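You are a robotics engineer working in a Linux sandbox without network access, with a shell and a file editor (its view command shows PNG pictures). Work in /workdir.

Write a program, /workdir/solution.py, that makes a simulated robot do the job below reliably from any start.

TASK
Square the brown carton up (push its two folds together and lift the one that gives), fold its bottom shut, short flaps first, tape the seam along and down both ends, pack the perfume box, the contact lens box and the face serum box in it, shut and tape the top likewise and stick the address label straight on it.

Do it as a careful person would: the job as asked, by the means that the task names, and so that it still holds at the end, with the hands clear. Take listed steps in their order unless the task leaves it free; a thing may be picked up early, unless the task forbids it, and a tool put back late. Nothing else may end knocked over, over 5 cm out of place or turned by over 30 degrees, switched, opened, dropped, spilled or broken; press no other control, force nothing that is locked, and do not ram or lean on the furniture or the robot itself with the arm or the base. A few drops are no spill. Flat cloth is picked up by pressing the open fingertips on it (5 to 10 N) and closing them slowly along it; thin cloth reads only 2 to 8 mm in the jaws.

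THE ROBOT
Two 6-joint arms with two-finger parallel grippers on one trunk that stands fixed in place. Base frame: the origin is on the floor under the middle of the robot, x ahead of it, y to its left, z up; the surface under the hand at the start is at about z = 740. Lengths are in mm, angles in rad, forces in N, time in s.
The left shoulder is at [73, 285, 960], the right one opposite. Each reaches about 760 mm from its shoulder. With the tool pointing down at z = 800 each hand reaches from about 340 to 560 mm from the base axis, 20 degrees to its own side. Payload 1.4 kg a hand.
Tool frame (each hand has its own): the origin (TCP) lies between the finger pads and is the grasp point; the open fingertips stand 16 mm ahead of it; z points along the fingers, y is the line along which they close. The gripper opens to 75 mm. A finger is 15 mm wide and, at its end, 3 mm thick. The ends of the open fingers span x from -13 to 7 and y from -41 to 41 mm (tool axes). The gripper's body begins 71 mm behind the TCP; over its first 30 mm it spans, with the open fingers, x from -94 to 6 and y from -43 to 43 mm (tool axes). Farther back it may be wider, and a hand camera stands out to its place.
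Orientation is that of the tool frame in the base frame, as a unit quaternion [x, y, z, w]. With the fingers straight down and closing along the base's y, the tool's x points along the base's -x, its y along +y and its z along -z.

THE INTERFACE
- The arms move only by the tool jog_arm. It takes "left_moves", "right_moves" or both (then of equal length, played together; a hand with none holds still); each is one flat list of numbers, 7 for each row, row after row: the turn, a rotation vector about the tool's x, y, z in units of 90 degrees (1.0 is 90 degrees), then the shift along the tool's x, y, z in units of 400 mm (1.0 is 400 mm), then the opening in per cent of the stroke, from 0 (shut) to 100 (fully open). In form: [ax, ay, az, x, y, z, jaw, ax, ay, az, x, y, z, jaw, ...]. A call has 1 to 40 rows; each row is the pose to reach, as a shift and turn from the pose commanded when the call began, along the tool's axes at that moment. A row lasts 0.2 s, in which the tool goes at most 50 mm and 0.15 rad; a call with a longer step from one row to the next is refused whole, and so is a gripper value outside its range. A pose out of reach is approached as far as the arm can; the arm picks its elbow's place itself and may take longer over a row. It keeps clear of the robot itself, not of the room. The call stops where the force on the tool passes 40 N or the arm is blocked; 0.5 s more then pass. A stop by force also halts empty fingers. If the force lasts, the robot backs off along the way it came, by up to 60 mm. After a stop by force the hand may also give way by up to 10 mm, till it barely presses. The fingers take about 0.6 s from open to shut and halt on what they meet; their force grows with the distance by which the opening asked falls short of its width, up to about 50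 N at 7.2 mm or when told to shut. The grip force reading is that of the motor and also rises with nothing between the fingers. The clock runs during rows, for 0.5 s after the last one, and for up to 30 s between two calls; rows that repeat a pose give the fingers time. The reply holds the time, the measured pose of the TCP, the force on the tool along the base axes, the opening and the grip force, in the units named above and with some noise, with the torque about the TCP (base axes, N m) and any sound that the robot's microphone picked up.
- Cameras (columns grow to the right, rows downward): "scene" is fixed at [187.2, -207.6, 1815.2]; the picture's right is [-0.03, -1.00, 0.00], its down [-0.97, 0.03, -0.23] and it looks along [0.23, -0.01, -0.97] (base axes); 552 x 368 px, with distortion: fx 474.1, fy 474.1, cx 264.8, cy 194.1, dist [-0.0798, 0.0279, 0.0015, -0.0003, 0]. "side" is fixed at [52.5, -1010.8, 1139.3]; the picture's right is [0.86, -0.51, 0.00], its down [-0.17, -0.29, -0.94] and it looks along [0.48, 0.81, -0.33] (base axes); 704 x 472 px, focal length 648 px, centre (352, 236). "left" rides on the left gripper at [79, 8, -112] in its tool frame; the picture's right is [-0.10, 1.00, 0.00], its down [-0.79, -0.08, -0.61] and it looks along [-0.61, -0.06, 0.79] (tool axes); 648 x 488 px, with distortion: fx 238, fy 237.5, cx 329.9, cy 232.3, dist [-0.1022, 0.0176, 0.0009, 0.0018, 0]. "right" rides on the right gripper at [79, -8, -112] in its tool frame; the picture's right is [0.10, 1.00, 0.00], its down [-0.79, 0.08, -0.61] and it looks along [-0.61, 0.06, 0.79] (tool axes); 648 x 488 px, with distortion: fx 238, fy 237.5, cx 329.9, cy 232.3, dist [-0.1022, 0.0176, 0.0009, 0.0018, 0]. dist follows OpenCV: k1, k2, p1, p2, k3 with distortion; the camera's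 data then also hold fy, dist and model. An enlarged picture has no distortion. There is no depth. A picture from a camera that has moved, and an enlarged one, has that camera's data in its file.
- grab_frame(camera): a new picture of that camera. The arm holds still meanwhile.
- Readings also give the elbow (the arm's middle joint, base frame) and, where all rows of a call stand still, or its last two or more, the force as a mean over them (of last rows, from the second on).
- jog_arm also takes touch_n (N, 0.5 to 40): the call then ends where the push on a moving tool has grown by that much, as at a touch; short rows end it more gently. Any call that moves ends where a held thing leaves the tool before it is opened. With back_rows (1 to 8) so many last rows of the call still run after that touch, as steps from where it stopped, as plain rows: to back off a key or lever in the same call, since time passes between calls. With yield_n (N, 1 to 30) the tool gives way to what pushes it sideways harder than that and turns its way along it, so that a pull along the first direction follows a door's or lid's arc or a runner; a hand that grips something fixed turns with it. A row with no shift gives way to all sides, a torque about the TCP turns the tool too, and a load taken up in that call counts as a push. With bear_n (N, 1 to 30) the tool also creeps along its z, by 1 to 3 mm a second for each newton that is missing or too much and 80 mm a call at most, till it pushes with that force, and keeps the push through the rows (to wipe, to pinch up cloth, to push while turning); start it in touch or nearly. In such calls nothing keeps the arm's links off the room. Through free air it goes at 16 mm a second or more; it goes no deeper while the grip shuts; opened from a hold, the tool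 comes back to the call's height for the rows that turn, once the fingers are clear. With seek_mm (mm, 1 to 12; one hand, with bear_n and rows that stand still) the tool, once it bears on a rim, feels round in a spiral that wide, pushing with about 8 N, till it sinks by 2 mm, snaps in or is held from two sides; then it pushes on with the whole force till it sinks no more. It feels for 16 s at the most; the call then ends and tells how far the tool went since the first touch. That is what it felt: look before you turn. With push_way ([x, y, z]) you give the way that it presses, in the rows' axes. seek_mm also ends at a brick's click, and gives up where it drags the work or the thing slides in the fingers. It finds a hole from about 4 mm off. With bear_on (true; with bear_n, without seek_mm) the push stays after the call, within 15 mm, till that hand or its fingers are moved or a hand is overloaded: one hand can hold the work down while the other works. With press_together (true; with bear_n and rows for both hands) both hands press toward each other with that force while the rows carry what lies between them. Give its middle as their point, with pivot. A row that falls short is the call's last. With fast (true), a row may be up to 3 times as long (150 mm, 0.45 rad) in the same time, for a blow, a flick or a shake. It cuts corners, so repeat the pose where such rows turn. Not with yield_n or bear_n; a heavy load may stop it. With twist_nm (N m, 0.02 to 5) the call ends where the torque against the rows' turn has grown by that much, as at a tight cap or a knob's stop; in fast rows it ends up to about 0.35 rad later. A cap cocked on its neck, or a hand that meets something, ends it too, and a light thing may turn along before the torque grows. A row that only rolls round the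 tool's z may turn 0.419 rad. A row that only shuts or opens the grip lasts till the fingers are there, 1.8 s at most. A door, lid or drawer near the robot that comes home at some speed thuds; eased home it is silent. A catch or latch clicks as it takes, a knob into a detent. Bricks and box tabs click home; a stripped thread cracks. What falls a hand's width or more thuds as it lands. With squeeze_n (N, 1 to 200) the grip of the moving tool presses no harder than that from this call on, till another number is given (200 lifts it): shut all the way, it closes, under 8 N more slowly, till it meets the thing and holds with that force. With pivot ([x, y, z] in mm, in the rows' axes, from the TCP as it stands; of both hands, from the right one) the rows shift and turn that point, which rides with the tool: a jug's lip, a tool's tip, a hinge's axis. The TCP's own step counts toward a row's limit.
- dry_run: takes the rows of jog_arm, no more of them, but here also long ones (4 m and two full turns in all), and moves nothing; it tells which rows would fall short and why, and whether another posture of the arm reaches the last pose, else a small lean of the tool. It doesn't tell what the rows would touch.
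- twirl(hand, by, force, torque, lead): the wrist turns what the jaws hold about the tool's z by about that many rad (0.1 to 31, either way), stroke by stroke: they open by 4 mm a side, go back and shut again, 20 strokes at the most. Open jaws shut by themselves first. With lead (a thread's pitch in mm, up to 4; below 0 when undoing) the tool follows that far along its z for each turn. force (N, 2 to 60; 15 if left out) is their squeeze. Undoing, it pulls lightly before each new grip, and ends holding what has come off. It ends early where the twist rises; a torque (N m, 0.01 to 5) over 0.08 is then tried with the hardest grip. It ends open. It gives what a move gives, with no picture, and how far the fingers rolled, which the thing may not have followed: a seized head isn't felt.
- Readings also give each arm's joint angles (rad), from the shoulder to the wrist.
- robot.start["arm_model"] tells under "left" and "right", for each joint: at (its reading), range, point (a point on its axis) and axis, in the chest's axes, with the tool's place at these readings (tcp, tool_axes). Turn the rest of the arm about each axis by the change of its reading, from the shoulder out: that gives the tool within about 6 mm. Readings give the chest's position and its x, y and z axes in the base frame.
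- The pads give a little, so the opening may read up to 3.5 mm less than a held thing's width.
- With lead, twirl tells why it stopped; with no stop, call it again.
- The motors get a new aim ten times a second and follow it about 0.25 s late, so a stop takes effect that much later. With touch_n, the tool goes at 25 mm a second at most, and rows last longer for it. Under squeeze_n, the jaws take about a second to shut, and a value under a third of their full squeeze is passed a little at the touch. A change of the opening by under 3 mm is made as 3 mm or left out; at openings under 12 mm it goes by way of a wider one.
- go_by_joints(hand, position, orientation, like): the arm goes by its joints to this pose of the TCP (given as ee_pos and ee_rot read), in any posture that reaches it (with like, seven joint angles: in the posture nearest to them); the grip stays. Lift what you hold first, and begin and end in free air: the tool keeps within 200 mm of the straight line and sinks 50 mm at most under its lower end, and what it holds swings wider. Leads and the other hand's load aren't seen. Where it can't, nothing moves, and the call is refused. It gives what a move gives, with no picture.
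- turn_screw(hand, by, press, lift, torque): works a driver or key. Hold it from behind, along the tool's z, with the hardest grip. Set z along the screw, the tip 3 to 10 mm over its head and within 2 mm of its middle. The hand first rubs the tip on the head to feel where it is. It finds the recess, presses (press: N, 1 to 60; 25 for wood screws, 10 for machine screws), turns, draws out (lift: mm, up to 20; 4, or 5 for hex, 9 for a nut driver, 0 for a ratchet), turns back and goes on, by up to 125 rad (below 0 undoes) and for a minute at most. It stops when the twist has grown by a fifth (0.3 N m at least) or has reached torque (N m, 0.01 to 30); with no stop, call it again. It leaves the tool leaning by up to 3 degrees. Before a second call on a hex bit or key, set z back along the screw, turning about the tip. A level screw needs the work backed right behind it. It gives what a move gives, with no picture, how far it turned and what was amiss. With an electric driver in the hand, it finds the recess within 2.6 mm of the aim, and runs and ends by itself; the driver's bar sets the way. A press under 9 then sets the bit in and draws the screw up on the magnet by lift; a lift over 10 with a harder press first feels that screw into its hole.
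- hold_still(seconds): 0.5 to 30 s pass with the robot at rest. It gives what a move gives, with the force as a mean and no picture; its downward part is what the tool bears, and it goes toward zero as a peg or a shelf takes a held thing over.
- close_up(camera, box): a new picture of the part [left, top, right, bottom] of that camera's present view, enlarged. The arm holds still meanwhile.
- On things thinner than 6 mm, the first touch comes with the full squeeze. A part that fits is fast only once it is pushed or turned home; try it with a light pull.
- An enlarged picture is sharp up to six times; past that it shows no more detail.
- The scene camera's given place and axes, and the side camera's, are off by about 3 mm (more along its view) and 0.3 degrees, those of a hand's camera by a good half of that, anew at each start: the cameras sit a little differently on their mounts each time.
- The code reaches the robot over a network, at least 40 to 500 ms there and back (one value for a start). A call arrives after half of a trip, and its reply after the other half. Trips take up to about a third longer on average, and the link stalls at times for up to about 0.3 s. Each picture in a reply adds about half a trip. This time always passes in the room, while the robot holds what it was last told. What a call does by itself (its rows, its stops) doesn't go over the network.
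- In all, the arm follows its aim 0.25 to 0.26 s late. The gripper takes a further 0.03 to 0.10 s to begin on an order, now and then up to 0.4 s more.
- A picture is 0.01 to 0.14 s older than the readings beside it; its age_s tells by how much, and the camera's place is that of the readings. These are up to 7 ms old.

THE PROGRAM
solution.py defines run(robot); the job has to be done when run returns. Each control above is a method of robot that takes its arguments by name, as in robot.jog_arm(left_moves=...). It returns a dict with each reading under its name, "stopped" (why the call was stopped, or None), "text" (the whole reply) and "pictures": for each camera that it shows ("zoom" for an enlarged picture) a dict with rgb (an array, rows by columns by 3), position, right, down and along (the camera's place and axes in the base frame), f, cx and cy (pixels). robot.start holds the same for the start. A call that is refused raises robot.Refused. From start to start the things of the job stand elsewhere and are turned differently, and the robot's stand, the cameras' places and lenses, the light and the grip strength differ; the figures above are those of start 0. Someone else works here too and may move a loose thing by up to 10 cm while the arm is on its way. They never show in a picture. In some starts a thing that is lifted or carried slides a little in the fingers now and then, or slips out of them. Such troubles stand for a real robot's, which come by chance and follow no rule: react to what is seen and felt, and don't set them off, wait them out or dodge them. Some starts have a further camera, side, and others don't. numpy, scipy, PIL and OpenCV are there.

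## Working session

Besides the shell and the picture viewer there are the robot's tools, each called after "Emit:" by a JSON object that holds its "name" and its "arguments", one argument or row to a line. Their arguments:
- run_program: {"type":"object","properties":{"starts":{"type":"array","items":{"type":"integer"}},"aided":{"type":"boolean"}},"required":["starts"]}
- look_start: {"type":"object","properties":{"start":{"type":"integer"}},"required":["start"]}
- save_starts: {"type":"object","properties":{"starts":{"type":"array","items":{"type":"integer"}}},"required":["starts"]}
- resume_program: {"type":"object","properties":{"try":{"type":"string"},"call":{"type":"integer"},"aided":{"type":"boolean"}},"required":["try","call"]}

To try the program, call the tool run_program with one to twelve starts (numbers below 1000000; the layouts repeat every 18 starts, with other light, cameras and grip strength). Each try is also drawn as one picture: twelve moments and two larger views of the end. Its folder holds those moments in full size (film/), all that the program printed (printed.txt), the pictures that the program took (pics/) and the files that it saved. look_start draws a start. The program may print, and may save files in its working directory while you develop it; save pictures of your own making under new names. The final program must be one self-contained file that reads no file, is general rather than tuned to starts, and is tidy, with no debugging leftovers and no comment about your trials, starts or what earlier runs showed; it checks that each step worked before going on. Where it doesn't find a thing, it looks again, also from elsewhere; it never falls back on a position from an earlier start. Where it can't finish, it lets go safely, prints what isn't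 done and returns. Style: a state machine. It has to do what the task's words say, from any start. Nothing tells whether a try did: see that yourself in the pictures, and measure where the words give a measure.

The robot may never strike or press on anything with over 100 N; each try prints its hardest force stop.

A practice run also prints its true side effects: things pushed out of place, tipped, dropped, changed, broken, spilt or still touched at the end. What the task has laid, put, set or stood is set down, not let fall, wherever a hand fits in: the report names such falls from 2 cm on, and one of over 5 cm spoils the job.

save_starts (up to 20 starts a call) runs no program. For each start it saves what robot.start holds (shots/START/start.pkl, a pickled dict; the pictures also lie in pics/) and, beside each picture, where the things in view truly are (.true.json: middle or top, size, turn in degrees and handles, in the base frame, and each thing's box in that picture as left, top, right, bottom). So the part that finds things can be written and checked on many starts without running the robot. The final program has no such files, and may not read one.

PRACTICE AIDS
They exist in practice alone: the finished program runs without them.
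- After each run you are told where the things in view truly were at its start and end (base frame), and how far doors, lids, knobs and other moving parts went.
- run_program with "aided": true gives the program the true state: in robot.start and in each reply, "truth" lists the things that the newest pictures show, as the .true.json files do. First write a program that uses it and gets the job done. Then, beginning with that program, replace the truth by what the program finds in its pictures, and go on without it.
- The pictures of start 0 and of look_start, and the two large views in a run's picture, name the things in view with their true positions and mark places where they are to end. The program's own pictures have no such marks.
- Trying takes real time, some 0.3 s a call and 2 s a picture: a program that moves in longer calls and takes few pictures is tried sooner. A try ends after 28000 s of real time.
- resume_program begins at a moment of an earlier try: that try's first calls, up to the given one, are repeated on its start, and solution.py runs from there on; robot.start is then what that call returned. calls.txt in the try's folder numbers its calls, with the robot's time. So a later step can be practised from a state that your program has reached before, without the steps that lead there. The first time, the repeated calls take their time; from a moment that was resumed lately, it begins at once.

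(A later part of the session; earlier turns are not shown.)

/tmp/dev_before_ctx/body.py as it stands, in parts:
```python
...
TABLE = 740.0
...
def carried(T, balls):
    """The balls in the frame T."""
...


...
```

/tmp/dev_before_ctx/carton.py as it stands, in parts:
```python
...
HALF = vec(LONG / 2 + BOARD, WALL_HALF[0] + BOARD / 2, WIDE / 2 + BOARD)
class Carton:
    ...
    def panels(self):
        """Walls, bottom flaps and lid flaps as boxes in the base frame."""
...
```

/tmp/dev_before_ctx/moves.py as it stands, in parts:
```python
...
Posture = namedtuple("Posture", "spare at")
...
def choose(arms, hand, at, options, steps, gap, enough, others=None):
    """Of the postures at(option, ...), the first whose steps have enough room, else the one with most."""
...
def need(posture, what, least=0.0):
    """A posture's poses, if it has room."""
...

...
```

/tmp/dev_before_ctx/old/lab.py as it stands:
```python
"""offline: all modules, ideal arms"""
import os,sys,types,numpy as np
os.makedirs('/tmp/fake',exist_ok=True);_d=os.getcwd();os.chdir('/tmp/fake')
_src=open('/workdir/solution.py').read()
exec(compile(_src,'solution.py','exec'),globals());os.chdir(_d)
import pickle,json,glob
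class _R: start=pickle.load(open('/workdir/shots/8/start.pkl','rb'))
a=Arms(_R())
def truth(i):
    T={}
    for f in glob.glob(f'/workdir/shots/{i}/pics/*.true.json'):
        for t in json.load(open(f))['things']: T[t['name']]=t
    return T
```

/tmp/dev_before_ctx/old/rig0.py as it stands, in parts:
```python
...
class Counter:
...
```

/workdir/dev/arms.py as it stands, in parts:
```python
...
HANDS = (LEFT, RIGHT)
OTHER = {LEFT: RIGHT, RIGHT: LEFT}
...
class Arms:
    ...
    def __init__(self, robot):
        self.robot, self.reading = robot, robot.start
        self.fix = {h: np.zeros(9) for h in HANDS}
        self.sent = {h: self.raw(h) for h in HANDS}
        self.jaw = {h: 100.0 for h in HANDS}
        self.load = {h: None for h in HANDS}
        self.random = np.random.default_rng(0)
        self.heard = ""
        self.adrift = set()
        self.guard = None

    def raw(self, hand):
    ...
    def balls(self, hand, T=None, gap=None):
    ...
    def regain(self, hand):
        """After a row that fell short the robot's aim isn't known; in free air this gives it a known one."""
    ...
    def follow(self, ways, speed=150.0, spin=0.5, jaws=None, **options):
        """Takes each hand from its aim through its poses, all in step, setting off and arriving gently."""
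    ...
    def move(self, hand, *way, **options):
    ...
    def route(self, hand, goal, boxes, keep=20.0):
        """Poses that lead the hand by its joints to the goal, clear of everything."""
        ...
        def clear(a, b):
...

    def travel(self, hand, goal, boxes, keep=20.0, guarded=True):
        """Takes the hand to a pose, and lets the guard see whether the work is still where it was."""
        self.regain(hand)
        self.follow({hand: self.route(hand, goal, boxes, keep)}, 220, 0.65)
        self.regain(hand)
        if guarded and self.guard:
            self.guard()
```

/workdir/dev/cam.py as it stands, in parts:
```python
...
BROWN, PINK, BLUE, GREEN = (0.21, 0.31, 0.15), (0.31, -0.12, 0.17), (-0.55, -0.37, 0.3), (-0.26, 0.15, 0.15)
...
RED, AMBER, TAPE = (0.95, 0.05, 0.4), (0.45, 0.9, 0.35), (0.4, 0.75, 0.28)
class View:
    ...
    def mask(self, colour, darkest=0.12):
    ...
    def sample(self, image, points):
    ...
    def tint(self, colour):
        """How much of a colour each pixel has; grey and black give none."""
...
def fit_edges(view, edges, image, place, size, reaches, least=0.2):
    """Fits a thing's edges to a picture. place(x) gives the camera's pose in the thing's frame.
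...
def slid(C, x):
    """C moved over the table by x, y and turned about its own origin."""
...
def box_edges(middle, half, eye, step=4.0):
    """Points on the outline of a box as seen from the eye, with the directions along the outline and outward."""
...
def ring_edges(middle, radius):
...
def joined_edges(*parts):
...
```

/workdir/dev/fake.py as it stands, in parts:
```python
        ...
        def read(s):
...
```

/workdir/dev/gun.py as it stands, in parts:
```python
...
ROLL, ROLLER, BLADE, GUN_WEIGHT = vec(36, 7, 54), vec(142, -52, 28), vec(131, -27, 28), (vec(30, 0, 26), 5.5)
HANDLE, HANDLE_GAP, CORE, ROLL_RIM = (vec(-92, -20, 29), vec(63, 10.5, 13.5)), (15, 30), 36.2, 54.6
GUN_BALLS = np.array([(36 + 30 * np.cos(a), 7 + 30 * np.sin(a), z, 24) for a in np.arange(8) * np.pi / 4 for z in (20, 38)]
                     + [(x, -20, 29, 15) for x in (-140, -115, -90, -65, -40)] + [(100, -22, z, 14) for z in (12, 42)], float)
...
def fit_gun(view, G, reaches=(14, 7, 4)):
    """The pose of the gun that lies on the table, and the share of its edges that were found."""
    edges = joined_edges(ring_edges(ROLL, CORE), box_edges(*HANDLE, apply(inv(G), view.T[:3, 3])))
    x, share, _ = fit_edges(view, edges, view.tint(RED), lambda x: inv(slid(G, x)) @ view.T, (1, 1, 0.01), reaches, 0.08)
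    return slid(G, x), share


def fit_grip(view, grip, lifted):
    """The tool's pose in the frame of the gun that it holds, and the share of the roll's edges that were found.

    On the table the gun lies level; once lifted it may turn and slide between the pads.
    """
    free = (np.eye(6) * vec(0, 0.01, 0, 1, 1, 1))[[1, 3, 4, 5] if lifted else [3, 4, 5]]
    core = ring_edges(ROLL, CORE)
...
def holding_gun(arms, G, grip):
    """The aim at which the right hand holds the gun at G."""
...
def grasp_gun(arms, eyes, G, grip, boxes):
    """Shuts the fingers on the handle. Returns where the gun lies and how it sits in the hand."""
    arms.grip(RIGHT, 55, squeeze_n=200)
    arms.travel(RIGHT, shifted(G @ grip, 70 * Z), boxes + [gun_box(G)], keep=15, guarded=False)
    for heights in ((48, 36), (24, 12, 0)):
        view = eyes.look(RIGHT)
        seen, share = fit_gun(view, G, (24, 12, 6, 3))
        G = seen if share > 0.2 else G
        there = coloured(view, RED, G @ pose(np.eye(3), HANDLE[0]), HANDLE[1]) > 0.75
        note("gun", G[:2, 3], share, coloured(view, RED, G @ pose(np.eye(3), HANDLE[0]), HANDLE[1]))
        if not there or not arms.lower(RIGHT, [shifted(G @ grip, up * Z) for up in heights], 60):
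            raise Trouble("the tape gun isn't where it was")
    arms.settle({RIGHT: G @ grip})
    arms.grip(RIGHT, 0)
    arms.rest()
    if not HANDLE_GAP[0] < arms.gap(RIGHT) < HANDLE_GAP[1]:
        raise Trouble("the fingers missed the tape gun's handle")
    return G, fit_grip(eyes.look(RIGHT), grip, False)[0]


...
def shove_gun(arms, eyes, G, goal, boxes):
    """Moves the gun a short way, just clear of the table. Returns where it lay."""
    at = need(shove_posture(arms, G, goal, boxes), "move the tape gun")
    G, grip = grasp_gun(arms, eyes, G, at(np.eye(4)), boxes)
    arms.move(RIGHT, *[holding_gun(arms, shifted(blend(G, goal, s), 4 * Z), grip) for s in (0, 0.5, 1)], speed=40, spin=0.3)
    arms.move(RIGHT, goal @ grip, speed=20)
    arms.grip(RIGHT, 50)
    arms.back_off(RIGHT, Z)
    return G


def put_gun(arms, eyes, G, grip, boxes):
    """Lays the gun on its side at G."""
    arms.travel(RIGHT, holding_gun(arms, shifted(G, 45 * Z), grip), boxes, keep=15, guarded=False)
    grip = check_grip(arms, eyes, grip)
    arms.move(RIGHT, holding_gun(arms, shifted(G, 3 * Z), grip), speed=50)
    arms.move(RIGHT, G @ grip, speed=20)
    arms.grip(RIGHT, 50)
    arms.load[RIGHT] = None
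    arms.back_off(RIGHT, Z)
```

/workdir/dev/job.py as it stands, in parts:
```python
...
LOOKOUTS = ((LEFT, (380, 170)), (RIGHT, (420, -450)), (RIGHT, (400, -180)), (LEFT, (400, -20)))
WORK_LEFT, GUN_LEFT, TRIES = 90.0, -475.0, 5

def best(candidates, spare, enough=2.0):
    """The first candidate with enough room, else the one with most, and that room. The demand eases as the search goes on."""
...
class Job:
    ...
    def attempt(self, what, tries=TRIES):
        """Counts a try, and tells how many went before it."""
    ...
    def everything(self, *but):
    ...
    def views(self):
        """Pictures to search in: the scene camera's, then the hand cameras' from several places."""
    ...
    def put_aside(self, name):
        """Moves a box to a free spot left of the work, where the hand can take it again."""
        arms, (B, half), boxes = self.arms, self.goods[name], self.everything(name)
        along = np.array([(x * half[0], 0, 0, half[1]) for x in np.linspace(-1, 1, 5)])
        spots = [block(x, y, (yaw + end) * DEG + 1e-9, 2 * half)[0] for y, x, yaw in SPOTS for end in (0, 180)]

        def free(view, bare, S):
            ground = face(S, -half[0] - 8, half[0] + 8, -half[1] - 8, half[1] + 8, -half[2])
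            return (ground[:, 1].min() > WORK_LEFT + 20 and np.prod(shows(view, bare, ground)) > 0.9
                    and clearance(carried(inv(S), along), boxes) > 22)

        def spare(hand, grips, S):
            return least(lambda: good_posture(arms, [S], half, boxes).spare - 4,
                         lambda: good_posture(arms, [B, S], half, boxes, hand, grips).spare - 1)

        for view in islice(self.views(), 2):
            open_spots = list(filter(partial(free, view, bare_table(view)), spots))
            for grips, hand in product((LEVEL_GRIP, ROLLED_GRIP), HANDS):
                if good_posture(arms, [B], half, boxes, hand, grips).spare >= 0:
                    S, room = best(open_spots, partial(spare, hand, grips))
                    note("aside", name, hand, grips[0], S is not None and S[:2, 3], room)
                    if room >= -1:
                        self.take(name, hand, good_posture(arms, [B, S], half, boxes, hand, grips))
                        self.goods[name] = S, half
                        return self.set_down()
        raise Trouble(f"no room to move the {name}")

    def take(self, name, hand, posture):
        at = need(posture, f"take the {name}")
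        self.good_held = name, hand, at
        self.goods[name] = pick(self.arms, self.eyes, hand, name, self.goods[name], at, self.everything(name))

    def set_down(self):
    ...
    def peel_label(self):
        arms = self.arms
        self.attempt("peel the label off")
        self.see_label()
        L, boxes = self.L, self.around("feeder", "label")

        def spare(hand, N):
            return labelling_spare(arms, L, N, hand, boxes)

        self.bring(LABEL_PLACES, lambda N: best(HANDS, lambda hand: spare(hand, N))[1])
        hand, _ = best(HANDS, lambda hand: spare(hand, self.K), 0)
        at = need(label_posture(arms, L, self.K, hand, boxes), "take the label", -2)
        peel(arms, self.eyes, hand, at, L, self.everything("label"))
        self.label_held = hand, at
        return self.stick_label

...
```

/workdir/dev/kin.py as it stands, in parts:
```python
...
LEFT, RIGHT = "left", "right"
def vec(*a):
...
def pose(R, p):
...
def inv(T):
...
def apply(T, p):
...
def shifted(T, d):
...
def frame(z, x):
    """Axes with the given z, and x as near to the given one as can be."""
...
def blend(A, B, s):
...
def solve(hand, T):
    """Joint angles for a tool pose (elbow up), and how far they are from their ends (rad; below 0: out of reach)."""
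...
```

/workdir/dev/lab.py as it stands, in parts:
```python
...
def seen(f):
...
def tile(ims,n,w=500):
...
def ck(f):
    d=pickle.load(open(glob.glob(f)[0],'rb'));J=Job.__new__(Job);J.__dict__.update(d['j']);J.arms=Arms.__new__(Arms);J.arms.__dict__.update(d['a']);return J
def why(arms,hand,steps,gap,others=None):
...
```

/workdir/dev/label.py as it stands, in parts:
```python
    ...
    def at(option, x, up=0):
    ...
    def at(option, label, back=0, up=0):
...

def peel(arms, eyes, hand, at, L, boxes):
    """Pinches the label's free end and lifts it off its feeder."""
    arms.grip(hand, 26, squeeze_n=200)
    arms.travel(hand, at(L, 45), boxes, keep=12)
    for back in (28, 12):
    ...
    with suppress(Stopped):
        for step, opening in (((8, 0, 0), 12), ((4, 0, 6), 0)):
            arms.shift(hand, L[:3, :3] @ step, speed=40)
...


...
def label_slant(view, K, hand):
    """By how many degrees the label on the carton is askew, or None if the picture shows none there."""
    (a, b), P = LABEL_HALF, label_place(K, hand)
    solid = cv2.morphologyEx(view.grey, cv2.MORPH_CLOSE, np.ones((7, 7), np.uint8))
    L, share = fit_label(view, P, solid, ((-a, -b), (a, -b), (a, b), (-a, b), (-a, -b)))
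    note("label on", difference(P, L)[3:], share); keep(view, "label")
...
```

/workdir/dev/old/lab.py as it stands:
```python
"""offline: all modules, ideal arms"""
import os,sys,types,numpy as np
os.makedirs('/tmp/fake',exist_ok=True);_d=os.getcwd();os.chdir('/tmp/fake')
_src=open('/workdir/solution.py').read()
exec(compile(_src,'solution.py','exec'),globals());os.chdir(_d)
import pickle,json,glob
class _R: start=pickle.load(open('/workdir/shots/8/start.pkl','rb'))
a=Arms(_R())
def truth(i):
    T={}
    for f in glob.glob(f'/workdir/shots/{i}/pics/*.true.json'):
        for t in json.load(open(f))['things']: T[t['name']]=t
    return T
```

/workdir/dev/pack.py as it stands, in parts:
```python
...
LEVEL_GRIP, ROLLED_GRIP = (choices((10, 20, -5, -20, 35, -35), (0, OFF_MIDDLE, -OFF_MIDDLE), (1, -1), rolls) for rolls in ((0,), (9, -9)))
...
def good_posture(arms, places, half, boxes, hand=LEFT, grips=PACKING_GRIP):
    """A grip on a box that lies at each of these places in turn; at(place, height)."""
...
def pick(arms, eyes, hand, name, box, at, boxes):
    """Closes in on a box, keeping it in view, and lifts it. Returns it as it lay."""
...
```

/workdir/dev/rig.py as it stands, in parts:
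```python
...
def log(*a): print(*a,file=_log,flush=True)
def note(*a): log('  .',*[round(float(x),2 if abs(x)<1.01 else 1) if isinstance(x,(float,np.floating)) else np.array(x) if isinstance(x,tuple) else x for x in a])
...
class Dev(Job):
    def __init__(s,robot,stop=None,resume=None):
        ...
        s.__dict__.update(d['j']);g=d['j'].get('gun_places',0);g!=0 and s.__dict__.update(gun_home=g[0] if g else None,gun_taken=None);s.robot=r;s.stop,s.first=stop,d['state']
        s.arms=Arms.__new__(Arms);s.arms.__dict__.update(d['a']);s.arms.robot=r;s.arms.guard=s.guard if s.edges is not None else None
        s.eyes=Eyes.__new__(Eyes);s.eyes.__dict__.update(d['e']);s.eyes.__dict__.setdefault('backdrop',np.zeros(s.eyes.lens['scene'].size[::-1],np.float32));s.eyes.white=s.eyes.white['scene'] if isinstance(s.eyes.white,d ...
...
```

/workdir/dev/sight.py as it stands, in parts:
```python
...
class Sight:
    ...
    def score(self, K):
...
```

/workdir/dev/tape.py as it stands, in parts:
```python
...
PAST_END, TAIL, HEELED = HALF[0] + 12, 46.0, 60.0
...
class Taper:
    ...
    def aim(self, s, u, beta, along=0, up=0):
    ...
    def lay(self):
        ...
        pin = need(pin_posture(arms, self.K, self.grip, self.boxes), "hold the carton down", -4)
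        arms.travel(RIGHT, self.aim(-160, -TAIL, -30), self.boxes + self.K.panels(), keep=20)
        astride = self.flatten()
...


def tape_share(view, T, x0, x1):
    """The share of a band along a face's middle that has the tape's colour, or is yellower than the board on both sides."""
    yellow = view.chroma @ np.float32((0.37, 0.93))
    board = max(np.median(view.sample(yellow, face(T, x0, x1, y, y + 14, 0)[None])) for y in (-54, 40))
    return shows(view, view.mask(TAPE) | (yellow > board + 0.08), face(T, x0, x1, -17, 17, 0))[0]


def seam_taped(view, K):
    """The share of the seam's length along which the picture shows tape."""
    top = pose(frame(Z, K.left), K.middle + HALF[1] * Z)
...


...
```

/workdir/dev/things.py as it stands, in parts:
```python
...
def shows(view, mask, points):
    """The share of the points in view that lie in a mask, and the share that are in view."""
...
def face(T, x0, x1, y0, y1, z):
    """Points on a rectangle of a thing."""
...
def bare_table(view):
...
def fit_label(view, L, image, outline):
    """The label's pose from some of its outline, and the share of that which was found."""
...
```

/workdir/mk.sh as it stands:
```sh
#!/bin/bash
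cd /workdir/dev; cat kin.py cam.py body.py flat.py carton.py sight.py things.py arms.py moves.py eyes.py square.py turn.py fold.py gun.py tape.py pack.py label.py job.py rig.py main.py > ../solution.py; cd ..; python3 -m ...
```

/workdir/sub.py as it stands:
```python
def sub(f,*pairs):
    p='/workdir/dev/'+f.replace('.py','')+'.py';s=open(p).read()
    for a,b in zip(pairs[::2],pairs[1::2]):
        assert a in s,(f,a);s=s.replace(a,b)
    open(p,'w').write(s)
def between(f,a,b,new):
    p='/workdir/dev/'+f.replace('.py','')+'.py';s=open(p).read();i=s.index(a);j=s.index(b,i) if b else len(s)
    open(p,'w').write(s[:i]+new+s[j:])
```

```bash
cd /workdir; for s in 47 66 67 89 1009 1017 1022; do echo "$s: $(grep 'pinch\|feeder bare\|label on\|slant' runs/089_start$s/log.txt | tr '\n' '|' | sed 's/  */ /g')"; done; cat > /tmp/e.py <<'E'
exec(open('dev/lab.py').read())
fs=sorted(glob.glob('runs/089_start89/v*_held.png'))+sorted(glob.glob('runs/089_start1022/v*_held.png'))+sorted(glob.glob('runs/089_start1022/v*_label.png'))+sorted(glob.glob('runs/089_start1022/v*_trouble.png'))[:1]
print(fs);tile([cv2.imread(f)[:,:,::-1] for f in fs],3,480)
E
python3 /tmp/e.py
```

```text
47:  . pinch left 2.9 [ 0.1 -1.3 -1. ]| . pinch right 2.9 [-0.4 0.6 -0.1]| . pinch left 2.9 [ 0.2 0.2 -0.6]| . pinch left 2.7 [ 0. -0.4 0.2]| . pinch left 2.9 [ 0.6 -1.1 0.4]| . pinch right 2.9 [-0. -0.1 -0.2]| . pinch left 2.9 [0.8 0.1 0.1]| . pinch left 2.7 [0.5 0.2 0.3]| . pinch [-4.8 1.1 -1. ] [-1.7 0.5 2.5] 12.3| . pinch [ 1. 0.5 11. ] [-5.1 0.2 3.3] 0.2| . feeder bare [1. 1.]| . label on [7.9 2.7 0. ] 1.0| . slant 0.52|
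66:  . pinch left 2.8 [-0.2 0.5 0.8]| . pinch right 2.8 [ 0.5 -0.5 -0.3]| . pinch left 2.8 [ 0.4 0.2 -1.6]| . pinch left 2.8 [ 0.7 1.3 -2.5]| . pinch left 2.8 [-0.9 0.9 0.4]| . pinch right 2.8 [-0.5 1.4 0.9]| . pinch left 2.8 [ 1.4 -0.3 0.3]| . pinch left 2.8 [-0.7 -0. 1.5]| . pinch [-6.2 0.3 1.3] [-3.8 1.8 1.5] 12.4| . pinch [ 2.4 -0.2 11.9] [-2.9 0.9 2.8] 0.3| . feeder bare [1. 1.]| . label on [11.2 3.8 0. ] 1.0| . slant 0.66|
67:  . pinch left 2.8 [ 2.4 -0.4 0.8]| . pinch right 2.8 [ 0. -1.1 -1.3]| . pinch left 2.5 [ 0.8 -0. 1.2]| . pinch left 2.8 [0.1 1.6 0.5]| . pinch left 2.8 [-1.6 0.4 0.3]| . pinch right 2.8 [-0. -1.6 -0.2]| . pinch left 2.8 [ 1.9 1.8 -0.2]| . pinch left 2.8 [-0.1 0. 1.2]| . pinch [-4.4 -0.4 2.1] [-1. -0.1 2.4] 12.1| . pinch [ 1.6 1.7 11.6] [ 0.2 -0.8 0.1] 0.3| . feeder bare [1. 1.]| . label on [ 3.5 -0.4 0. ] 1.0| . slant 0.03|
89:  . pinch left 2.9 [-1.4 1.8 -1.3]| . pinch right 2.9 [ 0.7 -0.4 1.1]| . pinch left 2.6 [-0.5 1.2 -0.3]| . pinch left 2.9 [ 1.7 -0.2 -1.1]| . pinch left 2.9 [ 1.4 -0.1 -0.2]| . pinch right 2.9 [ 0.9 -2.3 0.3]| . pinch left 2.9 [ 0.2 -1. -0.6]| . pinch left 2.9 [ 0.7 1.1 -0.5]| . pinch [-4.7 1.6 0.2] [-3. 1.5 1.6] 12.5| . pinch [-5.3 -0.1 0.6] [-1.6 0.7 -1.3] 0.0| . feeder bare [0.1 1. ]| . pinch [-4.1 1.2 1.8] [-2.1 1.1 2.4] 12.0| . pinch [ 1.2 -0.2 12.2] [-2.3 1. 2.1] 0.3| . feeder bare [1. 1.]| . label on [ 6.7 -1. 0. ] 1.0| . slant 0.87|
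1009:  . pinch left 2.7 [ 1.6 -0.4 0.1]| . pinch right 2.7 [-0.1 0.4 -0.7]| . pinch left 2.7 [-0.2 1. -0.4]| . pinch left 2.7 [-0.5 1. 0.7]| . pinch left 2.7 [ 1. -0.5 -0.5]| . pinch right 2.7 [ 0.8 0.2 -0.5]| . pinch left 2.7 [ 1.3 -1.5 2.5]| . pinch left 2.7 [ 1.3 0.1 -0. ]| . pinch [-4. -3. 1.1] [-3.3 2.3 0.6] 12.5| . pinch [-4.4 -1.8 8.1] [-1.4 -6. 1.5] 0.4| . feeder bare [1. 1.]| . label on [6.9 0.9 0. ] 1.0| . slant 0.03|
1017:  . pinch left 2.9 [-1.2 0.4 0.7]| . pinch right 2.9 [ 0.2 0.7 -0.2]| . pinch left 2.7 [-0.6 0.1 0.4]| . pinch left 2.9 [-0.6 1.4 1.5]| . pinch left 2.9 [-2.5 0.4 -0.2]| . pinch right 2.9 [ 0.1 -0. -0.3]| . pinch left 2.9 [-1.7 -0.3 -0.6]| . pinch left 2.9 [-1.8 0.6 -1.2]| . pinch [-4.2 -0.5 -0.4] [-1.7 0.9 2. ] 12.0| . pinch [ 0.4 1.2 13.9] [-5.2 -1.5 4.3] 0.3| . feeder bare [1. 1.]| . label on [11.3 2.4 0. ] 1.0| . slant 0.15|
1022:  . pinch left 2.9 [-1.1 -0.3 0.5]| . pinch right 2.6 [-0.2 0.8 -0.7]| . pinch left 2.7 [-1.1 -0.7 -0.4]| . pinch left 2.9 [-0.7 0.6 0.8]| . pinch left 2.9 [1.7 0.2 0.9]| . pinch right 2.9 [0.2 0.1 0.6]| . pinch left 2.9 [-0.5 0.4 -0.5]| . pinch left 2.9 [ 0.9 -0. 1.7]| . pinch [-4.8 -0.5 1.5] [ 0.2 -1.1 0.3] 12.0| . pinch [-2.6 1.1 3.2] [-1.5 -0.1 -3.2] 0.0| . feeder bare [0. 1.]| . pinch [-4.6 -0.3 -1.3] [ 0.1 -1.6 0. ] 12.0| . pinch [-0.2 2.1 12. ] [-5.3 -1.8 3.1] 0.1| . feeder bare [1. 1.]| . label on [-1966.3 -10.4 0. ] 0.0| . slant None|
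['runs/089_start89/v035_held.png', 'runs/089_start89/v037_held.png', 'runs/089_start1022/v028_held.png', 'runs/089_start1022/v032_held.png', 'runs/089_start1022/v034_label.png', 'runs/089_start1022/v029_trouble.png']
```

View /tmp/a.png

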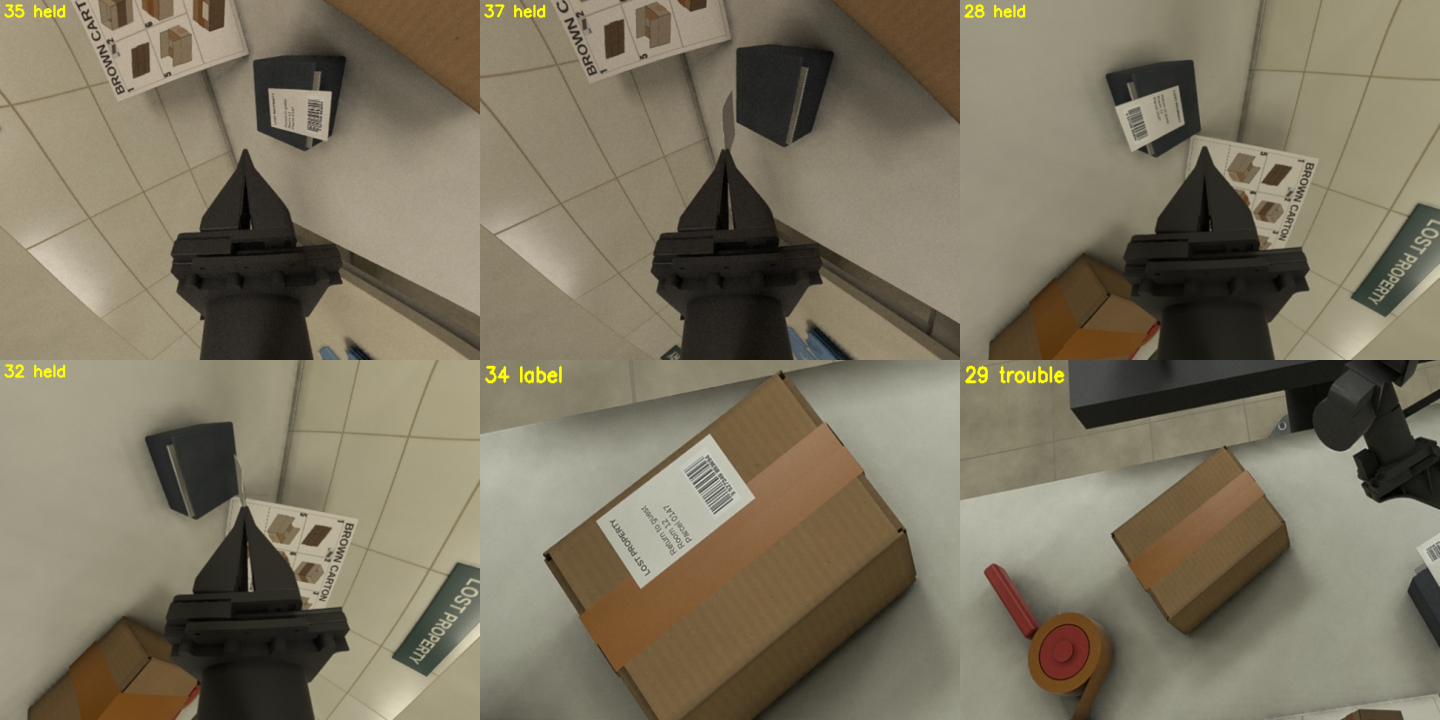

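```bash
cd /workdir; grep -n 'need(\|choose(' dev/*.py | grep -v 'lab.py\|fake.py' | cut -c1-175
```

```text
dev/fold.py:22:    return choose(arms, hand, at, choices((35, 45, 25, 55), (40, 55, 25), (1, -1)), steps, 40, 15)
dev/fold.py:40:    return choose(arms, RIGHT, at, options, steps, 0, 12, others)
dev/fold.py:63:    return choose(arms, hand, at, choices((40, 30, 50), (25, 15, 30), (-3, -8, 0), (0, 8, -8)), steps, 0, 8, others)
dev/fold.py:81:    return choose(arms, LEFT, at, (80, 72, 86, 64), steps, 4, 6)
dev/fold.py:125:    hold = need(hold_posture(arms, K, hand, boxes), "hold the carton")
dev/fold.py:141:    at = need(splay_posture(arms, K, boxes, arms.balls(LEFT)), "bend the far flap outward")
dev/fold.py:154:    at = need(short_posture(arms, K, hand, boxes, arms.balls(OTHER[hand]), more), "fold a short flap")
dev/fold.py:187:    at = need(corner_posture(arms, K, i, boxes), "fold a long flap", -3)
dev/gun.py:122:    return choose(arms, RIGHT, at, options, lambda at: [(at(gun, up), boxes, []) for gun in (G, goal) for up in (0, 70)], 55, 8)
dev/gun.py:127:    at = need(shove_posture(arms, G, goal, boxes), "move the tape gun")
dev/job.py:281:        at = need(posture, f"take the {name}")
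dev/job.py:507:        at = need(label_posture(arms, L, self.K, hand, boxes), "take the label", -2)
dev/label.py:30:    return choose(arms, hand, at, choices((35, 25, 45, 15), (0,), (1, -1)),
dev/label.py:45:    return choose(arms, hand, at, choices((30, 38, 22), (1, -1)), steps, 26, 6)
dev/label.py:98:    on = need(smoothing_posture(arms, P, other, K, boxes, arms.balls(hand), DABS[:2]), "press the label on")
dev/label.py:109:    on = need(smoothing_posture(arms, P, other, K, boxes, None, DABS[2:]), "press the label on")
dev/moves.py:32:def choose(arms, hand, at, options, steps, gap, enough, others=None):
dev/moves.py:45:def need(posture, what, least=0.0):
dev/pack.py:30:    return choose(arms, hand, at, grips, lambda at: [(at(B, up), boxes, []) for B in places for up in (0, 70)], 2 * half[1] + 22, 8)
dev/square.py:48:    return choose(arms, hand, at, options, steps, 0, 10)
dev/square.py:59:    at = {h: need(press_posture(arms, way, h, boxes), "slide the carton") for h in HANDS}
dev/square.py:100:    return choose(arms, hand, at, choices((0, 8, 15), (0, 12, 24) if hand == RIGHT else (0,)), steps, FOLD_GAP[hand], 12)
dev/square.py:117:        self.at = {h: need(edge_posture(arms, self.C, h, boxes), "square the carton") for h in HANDS}
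dev/tape.py:19:    return choose(arms, LEFT, at, (35, 45, 25), lambda at: [(at(up), boxes, []) for up in (70, 0)], 75, 12)
dev/tape.py:33:    return choose(arms, LEFT, at, options, lambda at: [(at(up), boxes, []) for up in (30, -12)], 0, 20, sweep)
dev/tape.py:87:        at = need(straddle_posture(arms, self.K, self.boxes), "hold the flaps down")
dev/tape.py:135:        pin = need(pin_posture(arms, self.K, self.grip, self.boxes), "hold the carton down", -4)
dev/turn.py:58:    return choose(arms, hand, at, choices((42, 48, 36, 55, 62), (15, 0, 30, 45, -15, 60)), steps, 0, 8)
dev/turn.py:69:    at = {h: need(carry_posture(arms, K, N, h, boxes), "carry the carton") for h in HANDS}
dev/turn.py:140:    found = choose(arms, hand, at, choices(pitches, (35, 45, 25, 55), (40, 55, 20), (1, -1)), steps, 50, 10)
dev/turn.py:152:    at = need(postures[hand], "take the carton by a flap")
```

```bash
cd /workdir; cat > /tmp/e.py <<'E'
from sub import *
sub('arms','''        self.adrift = set()
''','''        self.adrift = set()
        self.failures = Counter()
''','''    def travel(self, hand, goal, boxes, keep=20.0, guarded=True):
        """Takes the hand to a pose, and lets the guard see whether the work is still where it was."""
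        self.regain(hand)
        self.follow({hand: self.route(hand, goal, boxes, keep)}, 220, 0.65)
''','''    def lowered(self, hand, way, boxes):
        """The same way, but as low over the table as there is room."""
        others = self.balls(OTHER[hand])

        def free(T):
            return self.solve(hand, T)[1] > 0.1 and self.room(hand, T, boxes, others) > 30

        depths = vec(0, *[15 * len(list(takewhile(free, [shifted(T, -d * Z) for d in range(15, 181, 15)]))) for T in way[1:-1]], 0)
        steps = np.arange(len(depths))
        return [shifted(T, -np.min(depths + 12 * np.abs(steps - n)) * Z) for n, T in enumerate(way)]

    def travel(self, hand, goal, boxes, keep=20.0, guarded=True, low=False):
        """Takes the hand to a pose, and lets the guard see whether the work is still where it was."""
        self.regain(hand)
        way = self.route(hand, goal, boxes, keep)
        self.follow({hand: self.lowered(hand, way, boxes) if low else way}, 220, 0.65)
''')
between('moves','def choose(','def need(','''def choose(arms, hand, at, options, steps, gap, enough, others=None):
    """Of the postures at(option, ...), the first whose steps have enough room, else the one with most.

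    One that has just failed twice is taken only where no other will do.
    """
    top = Posture(-np.inf, None)
    for option in sorted(options, key=lambda option: arms.failures[hand, option] // 2):
        if arms.failures[hand, option] >= 2 and top.spare >= 3:
            break
        posture = partial(at, option)
        spare = score(arms, hand, steps(posture), gap, others, enough, top.spare)
        if spare > top.spare:
            top = Posture(spare, posture)
        if spare >= enough:
            break
    return top


@contextmanager
def trying(arms, hand, at):
    """Counts the failures of a posture, till a step succeeds."""
    arms.failures[hand, at.args[0]] += 1
    yield
    arms.failures.clear()


''')
sub('gun','''    """The pose of the gun that lies on the table, and the share of its edges that were found."""
    edges = joined_edges(ring_edges(ROLL, CORE), box_edges(*HANDLE, apply(inv(G), view.T[:3, 3])))
    x, share, _ = fit_edges(view, edges, view.tint(RED), lambda x: inv(slid(G, x)) @ view.T, (1, 1, 0.01), reaches, 0.08)
    return slid(G, x), share
''','''    """The pose of the gun that lies on the table, and the share of its edges that were found.

    In a hand's picture its height is fitted too, since a stretched arm hangs lower than it reads.
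    """
    def moved(x):
        return shifted(slid(G, x), x[3:].sum() * Z)

    edges = joined_edges(ring_edges(ROLL, CORE), box_edges(*HANDLE, apply(inv(G), view.T[:3, 3])))
    size = (1, 1, 0.01) if view.mount is None else (1, 1, 0.01, 1)
    x, share, _ = fit_edges(view, edges, view.tint(RED), lambda x: inv(moved(x)) @ view.T, size, reaches, 0.08)
    return moved(x), share * (abs(moved(x)[2, 3] - TABLE) < 11)
''','''        G = seen if share > 0.2 else G
''','''        G = seen if share > 0.3 else G
''','''note("gun", G[:2, 3], share''','''note("gun", G[:3, 3], share''','''    G, grip = grasp_gun(arms, eyes, G, at(np.eye(4)), boxes)
    arms.move(RIGHT, *[holding_gun(arms, shifted(blend(G, goal, s), 4 * Z), grip) for s in (0, 0.5, 1)], speed=40, spin=0.3)
    arms.move(RIGHT, goal @ grip, speed=20)
''','''    with trying(arms, RIGHT, at):
        G, grip = grasp_gun(arms, eyes, G, at(np.eye(4)), boxes)
        goal = shifted(goal, (G[2, 3] - goal[2, 3]) * Z)
        arms.move(RIGHT, *[holding_gun(arms, shifted(blend(G, goal, s), 4 * Z), grip) for s in (0, 0.5, 1)], speed=40, spin=0.3)
        arms.move(RIGHT, goal @ grip, speed=20)
''','''grip), boxes, keep=15, guarded=False)
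    grip = check_grip''','''grip), boxes, keep=15, guarded=False, low=True)
    grip = check_grip''')
sub('tape','''self.aim(-160, -TAIL, -30), self.boxes + self.K.panels(), keep=20)''','''self.aim(-160, -TAIL, -30), self.boxes + self.K.panels(), keep=20, low=True)''')
between('tape','def tape_share(','def seam_taped(','''def tape_share(view, T, x0, x1):
    """The share of a band along a face's middle that has the tape's colour, or a tinge or gloss that the board beside it lacks."""
    look = np.dstack([view.chroma, 0.6 * np.log(view.grey + 0.02)])
    sides = [np.median(view.sample(look, face(T, x0, x1, y, y + 14, 0)[None])[0], 0) for y in (-54, 40)]
    unlike = np.min([np.linalg.norm(look - side, axis=2) for side in sides], 0) > 0.08
    return shows(view, view.mask(TAPE) | unlike & (view.grey > 0.25), face(T, x0, x1, -17, 17, 0))[0]


''')
sub('label','''    solid = cv2.morphologyEx(view.grey, cv2.MORPH_CLOSE, np.ones((7, 7), np.uint8))
    L, share = fit_label(view, P''','''    solid = cv2.morphologyEx(view.grey - view.tint(BROWN), cv2.MORPH_CLOSE, np.ones((7, 7), np.uint8))
    L, share = fit_label(view, P''','def peel(arms, eyes, hand, at, L, boxes):','def peel(arms, eyes, hand, at, L, boxes, deeper):','((8, 0, 0), 12)','((11 + deeper, 0, 0), 12)')
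sub('job','''        self.goods[name] = pick(self.arms, self.eyes, hand, name, self.goods[name], at, self.everything(name))
''','''        with trying(self.arms, hand, at):
            self.goods[name] = pick(self.arms, self.eyes, hand, name, self.goods[name], at, self.everything(name))
''','''        self.attempt("peel the label off")
''','''        failures = self.attempt("peel the label off")
''','self.everything("label"))','self.everything("label"), min(failures, 3))',
'''        for view in islice(self.views(), 2):
            open_spots = list(filter(partial(free, view, bare_table(view)), spots))
            for grips, hand in product((LEVEL_GRIP, ROLLED_GRIP), HANDS):
                if good_posture(arms, [B], half, boxes, hand, grips).spare >= 0:
                    S, room = best(open_spots, partial(spare, hand, grips))
                    note("aside", name, hand, grips[0], S is not None and S[:2, 3], room)
                    if room >= -1:
                        self.take(name, hand, good_posture(arms, [B, S], half, boxes, hand, grips))
                        self.goods[name] = S, half
                        return self.set_down()
''','''        ways = [(min(good_posture(arms, [B], half, boxes, hand, grips).spare, 6), hand, grips)
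                for grips, hand in product((LEVEL_GRIP, ROLLED_GRIP), HANDS)]
        ways = sorted((way for way in ways if way[0] >= 0), key=lambda way: -way[0])
        for view in islice(self.views(), 2):
            open_spots = list(filter(partial(free, view, bare_table(view)), spots))
            for _, hand, grips in ways:
                S, room = best(open_spots, partial(spare, hand, grips))
                note("aside", name, hand, grips[0], S is not None and S[:2, 3], room)
                if room >= -1:
                    self.take(name, hand, good_posture(arms, [B, S], half, boxes, hand, grips))
                    self.goods[name] = S, half
                    return self.set_down()
''','TRIES = 90.0, -475.0, 5','TRIES = 90.0, -475.0, 6')
sub('rig',"s.arms.robot=r;s.arms.guard","s.arms.__dict__.setdefault('failures',Counter());s.arms.robot=r;s.arms.guard")
sub('lab',"J.arms.__dict__.update(d['a']);return J","J.arms.__dict__.update(d['a']);J.arms.__dict__.setdefault('failures',Counter());return J")
E
PYTHONPATH=. python3 /tmp/e.py; sed -n 1,24p dev/kin.py; ./mk.sh
cat > /tmp/e.py <<'E'
exec(open('dev/lab.py').read())
import re,time
# tape and label checks on saved pictures
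for run in sorted(glob.glob('runs/08[569]_*')):
    ts=sorted(glob.glob(run+'/v*_tail.png'));ks=sorted({int(t.split('/v')[-1][:3])-1 for t in ts});o=[]
    for k in ks:
        if os.path.exists(f'{run}/see{k:03d}.pkl'): S,K=seen(f'{run}/see{k:03d}.pkl');o.append(round(seam_taped(S.view,K),1))
    ls=sorted(glob.glob(run+'/v*_label.png'));l=''
    if ls:
        k=int(ls[-1].split('/v')[-1][:3])-1;S,K=seen(f'{run}/see{k:03d}.pkl');keep=note=lambda *a:0
        l=[label_slant(S.view,K,h) for h in HANDS];l=[x and round(x,1) for x in l]
    # untaped: an end wall-free band on the top, beside the tape
    S,K=seen(f'{run}/see{ks[0]:03d}.pkl') if ks else (0,0)
    neg=ks and round(tape_share(S.view,pose(frame(K.far,Z),K.middle+HALF[2]*K.far),-30,30),1)
    print(run[5:],o[:4],l,neg,end=' ; ')
J=ck('runs/089_start1020/check_tape_707.ck');A=J.arms;got=[];A.play=lambda paths,*a,**k:got.append(paths[RIGHT]);t=time.time()
A.travel(RIGHT,holding_gun(A,shifted(J.G,45*Z),J.grip),J.everything('gun'),keep=15,guarded=False,low=True);print(time.time()-t)
print([round((lambda b:(b[:,2]-b[:,3]).min())(carried(inv(P@inv(J.grip)),GUN_BALLS))-TABLE) for P in got[0][::2]])
E
python3 /tmp/e.py
```

```text
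from collections import Counter, namedtuple
from contextlib import contextmanager, suppress
from functools import partial
from itertools import islice, product, takewhile

import numpy as np
import cv2
from scipy.optimize import least_squares
from scipy.spatial.transform import Rotation as Rot

# ---------------------------------------------------------------- geometry

X, Y, Z = np.eye(3)
DEG = np.pi / 180
LEFT, RIGHT = "left", "right"


def vec(*a):
    return np.array(a, float)


def unit(v):
    v = np.asarray(v, float)
    return v / np.linalg.norm(v)
085_start36 []  [] ; 085_start38 [np.float64(1.0), np.float64(1.0)] [np.float64(0.7), np.float64(0.7)] 0.0 ; 085_start40 [np.float64(1.0)]  0.0 ; 085_start42 [np.float64(1.0), np.float64(1.0)] [np.float64(0.3), np.float64(0.3)] 0.1 ; 085_start45 [np.float64(1.0), np.float64(1.0), np.float64(1.0)] [np.float64(0.5), np.float64(0.5)] 0.0 ; 085_start47 [np.float64(1.0)]  0.0 ; 085_start62 []  [] ; 085_start66 []  [] ; 085_start67 [np.float64(1.0), np.float64(1.0), np.float64(1.0), np.float64(1.0)]  0.0 ; 085_start68 [np.float64(1.0), np.float64(1.0)] [np.float64(0.1), np.float64(0.1)] 0.0 ; 085_start69 []  [] ; 085_start70 [np.float64(1.0), np.float64(1.0)] [np.float64(0.7), np.float64(0.7)] 0.0 ; 086_start36 [np.float64(1.0), np.float64(1.0)] [np.float64(0.8), np.float64(0.8)] 0.1 ; 086_start40 [np.float64(0.9), np.float64(1.0)] [np.float64(0.2), np.float64(0.2)] 0.0 ; 086_start47 [np.float64(1.0)]  0.0 ; 086_start62 [np.float64(1.0), np.float64(1.0)] [np.float64(0.4), np.float64(0.4)] 0.0 ; 086_start66 []  [] ; 086_start67 [np.float64(1.0), np.float64(1.0)]  0.0 ; 086_start69 [np.float64(1.0)]  0.0 ; 086_start72 [np.float64(1.0), np.float64(1.0)]  0.0 ; 086_start75 [np.float64(1.0), np.float64(1.0)] [np.float64(0.9), np.float64(0.9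)] 0.0 ; 086_start77 [np.float64(1.0), np.float64(1.0)] [np.float64(0.2), np.float64(0.2)] 0.0 ; 086_start81 [np.float64(1.0), np.float64(1.0)] [np.float64(0.4), np.float64(0.4)] 0.0 ; 086_start89 []  [] ; 089_start1008 []  [] ; 089_start1009 [np.float64(1.0), np.float64(1.0)] [np.float64(0.1), np.float64(0.1)] 0.0 ; 089_start1011 [np.float64(1.0), np.float64(1.0), np.float64(1.0), np.float64(1.0)]  0.0 ; 089_start1017 [np.float64(1.0), np.float64(1.0)] [np.float64(0.2), np.float64(0.2)] 0.0 ; 089_start1020 [np.float64(1.0)]  0.0 ; 089_start1022 [np.float64(1.0), np.float64(1.0)] [np.float64(0.4), np.float64(0.4)] 0.0 ; 089_start1025 []  [] ; 089_start47 [np.float64(1.0), np.float64(1.0)] [np.float64(0.5), np.float64(0.5)] 0.0 ; 089_start66 [np.float64(1.0), np.float64(1.0)] [np.float64(0.7), np.float64(0.7)] 0.0 ; 089_start67 [np.float64(1.0), np.float64(1.0)] [np.float64(0.0), np.float64(0.0)] 0.0 ; 089_start69 [np.float64(1.0)]  0.0 ; 089_start89 [np.float64(1.0), np.float64(1.0)] [np.float64(0.8), np.float64(0.8)] 0.0 ; 0.4425010681152344
[259, 210, 202, 188, 164, 134, 92, 47, 43, 36, 38, 37, 41, 49, 55]
```

```bash
cd /workdir; for s in 47 89 1017; do echo "== $s"; grep -v 'true\|rip' runs/089_start$s/log.txt | grep -B9 -A1 '^!! \(pack\|square\)' | cut -c1-190; done; sed -n 76,160p dev/pack.py
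```

```text
== 47
  . inside ['face serum box']
pack n=473 t=909 cpu=78
  . seen 354 -114 U yaw -28 skew 90 [ 3  1 -1  0] 0.93
  . place 390 -80 U yaw -22 skew 90 [ 3  1 -1  0] -2.2
  . aside contact lens box left [10  0  1  0] [330. 260.] 1.7
  . good contact lens box [-4.4  2.8] [48. 22. 13.] 0.48 0.98 0.92
  . good contact lens box [-1.8 -0.4] [48. 22. 13.] 0.46 0.96 0.96
  . good contact lens box [-2.3  3.3] [48. 22. 13.] 0.29 0.42 0.41
   TEXT[493] left hand out of reach, approached as far as the arm can: row 3 (row 3: the arm would meet the robot's body; short by 7.0 mm and 0.0 rad)
!! pack an arm fell short of its way ['put_aside', 'set_down', 'set_aside', 'lower', 'move', 'follow', 'play'] 493
  . TROUBLE pack an arm fell short of its way
== 89
  . seen 310 -36 U yaw -21 skew 90 [ 2  3  0 -1] 0.95
  . place 330 -55 U yaw -22 skew 90 [ 2  3  0 -1] -0.21
  . by flap left [ 0 35 40  1] 10
  . carried [-0.9  4.4 -2.5]
  . down [ 0.5  3.  -0.2] [-5.5  3.1 -1.6]
  . seen 330 -53 U yaw -21 skew 90 [ 2  3 -1 -1] 0.95
  . good face serum box [1.8 5. ] [46. 17. 17.] 0.87 1.0 0.94
  . good face serum box [0.8 0.5] [46. 17. 17.] 0.74 1.0 1.0
  . good face serum box [0.6 0.3] [46. 17. 17.] 0.56 1.0 1.0
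!! pack the hand has met a flap ['put_in', 'enter'] 525
  . TROUBLE pack the hand has met a flap
== 1017
  . flat [ 338.1 -203.8] 7.6 0.55
square n=123 t=155 cpu=16
  . touch [-115.2  -22.6    0.4] [265.2 -20.4   5.6]
  . pushed 9.3 19 [-112.1  -23.4    3.9] [236.6 -18.7  11.4] 21.1
  . fold 35 [162.   29.3] [16.7  2.8  1.1]
  . pushed 10.6 23 [-111.8  -23.5    4.7] [234.4 -19.8  13. ] 21.4
  . fold 35 [162.3  28.3] [16.9  0.7  0. ]
  . pushed 8.2 23 [-112.6  -23.2    4.9] [233.4 -19.3   9.8] 21.4
  . fold 35 [162.2  28.5] [16.5  0.1  1.3]
!! square neither fold gave ['square'] 198
  . TROUBLE square neither fold gave

def packing_spare(arms, K, boxes):
    sides = K.without(*[(BOTTOM, i) for i in range(4)])
    steps = [(in_carton(K, across, z), boxes, sides) for across in (12, -12) for z in (OVER_CARTON, 860, FLOOR + 24)]
    return score(arms, LEFT, steps, 46, None, 20, -np.inf) - 2


class Packer:
    """The left hand in the open carton; its stops are (across, z), as in in_carton."""

    def __init__(self, arms, K, across, boxes):
        self.arms, self.K, self.across = arms, K, across
        above = in_carton(K, across, OVER_CARTON)
        arms.travel(LEFT, above, boxes + K.panels(), keep=10)
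        arms.settle({LEFT: above}, tries=1)
        self.trim = arms.aim(LEFT) @ inv(above)

    def poses(self, stops):
        return [self.trim @ in_carton(self.K, *stop) for stop in stops]

    def go(self, *stops, **options):
        self.arms.move(LEFT, *self.poses(stops), **options)

    def enter(self, height, asides):
        """Goes down to that height, trying some lanes beside its own. Tells whether it got there."""
        lower, lane = partial(self.arms.lower, LEFT), self.across
        if not lower(self.poses((lane, z) for z in np.linspace(OVER_CARTON, height + 60, 8)[1:])):
            self.leave()
            raise Trouble("the hand has met a flap")
        for aside in asides:
            self.go((self.across, height + 60), (lane + aside, height + 60), speed=70)
            self.across = lane + aside
            if lower(self.poses((self.across, height + up) for up in (45, 35, 25, 16, 8))):
                self.go((self.across, height), speed=70)
                return True
        return False

    def sweep(self):
        """Opens the fingers toward the middle lane, which pushes the boxes to the long walls."""
        self.go((MIDDLE_LANE, FLOOR + 26), speed=30, jaws={LEFT: 40})
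        self.arms.grip(LEFT, 56)
        self.arms.grip(LEFT, 48)

    def leave(self):
        self.go((MIDDLE_LANE, OVER_CARTON), speed=100)


def put_in(arms, K, half, lane, boxes, on_top):
    """Sets the held box down in the carton, on top of others only if that is allowed, and sweeps it aside unless it is the last."""
    across, beside = lane
    packer, height = Packer(arms, K, across, boxes), FLOOR + grip_height(half)
    free = packer.enter(height, (0, -7, 7))
    note("in", packer.across - across, free, arms.miss(LEFT, in_carton(K, packer.across, height)), arms.gap(LEFT))
    if free or on_top:
        release(arms, LEFT, 2 * half[1] + 9)
    if free and beside is not None:
        packer.go((packer.across, FLOOR + 58), speed=60)
        arms.grip(LEFT, 0)
        packer.go((beside, FLOOR + 58), (beside, FLOOR + 26), speed=50)
        packer.sweep()
    packer.leave()
    if not (free or on_top):
        raise Trouble("the boxes in the carton leave no room")


def make_room(arms, K, boxes):
    arms.grip(LEFT, 0, squeeze_n=200)
    packer = Packer(arms, K, MIDDLE_LANE, boxes)
    if packer.enter(FLOOR + 26, (0, -14, 14, -26)):
        packer.sweep()
    packer.leave()


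def packed(view, K):
    """The goods that a picture shows in the carton, where it is dark and the walls' light makes them browner."""
    inside = face(pose(frame(Z, K.left), K.middle), -95, 95, -70, 70, -15)
    masks = {name: view.mask(colour, 0.05) | view.mask(0.7 * vec(*colour) + 0.3 * vec(*BROWN_BOARD, 0), 0.05)
             for name, (colour, _) in GOODS.items()}
    note("packed", [shows(view, masks[name], inside)[0] for name in GOODS])
    return [name for name in GOODS if shows(view, masks[name], inside)[0] > 0.03]
```

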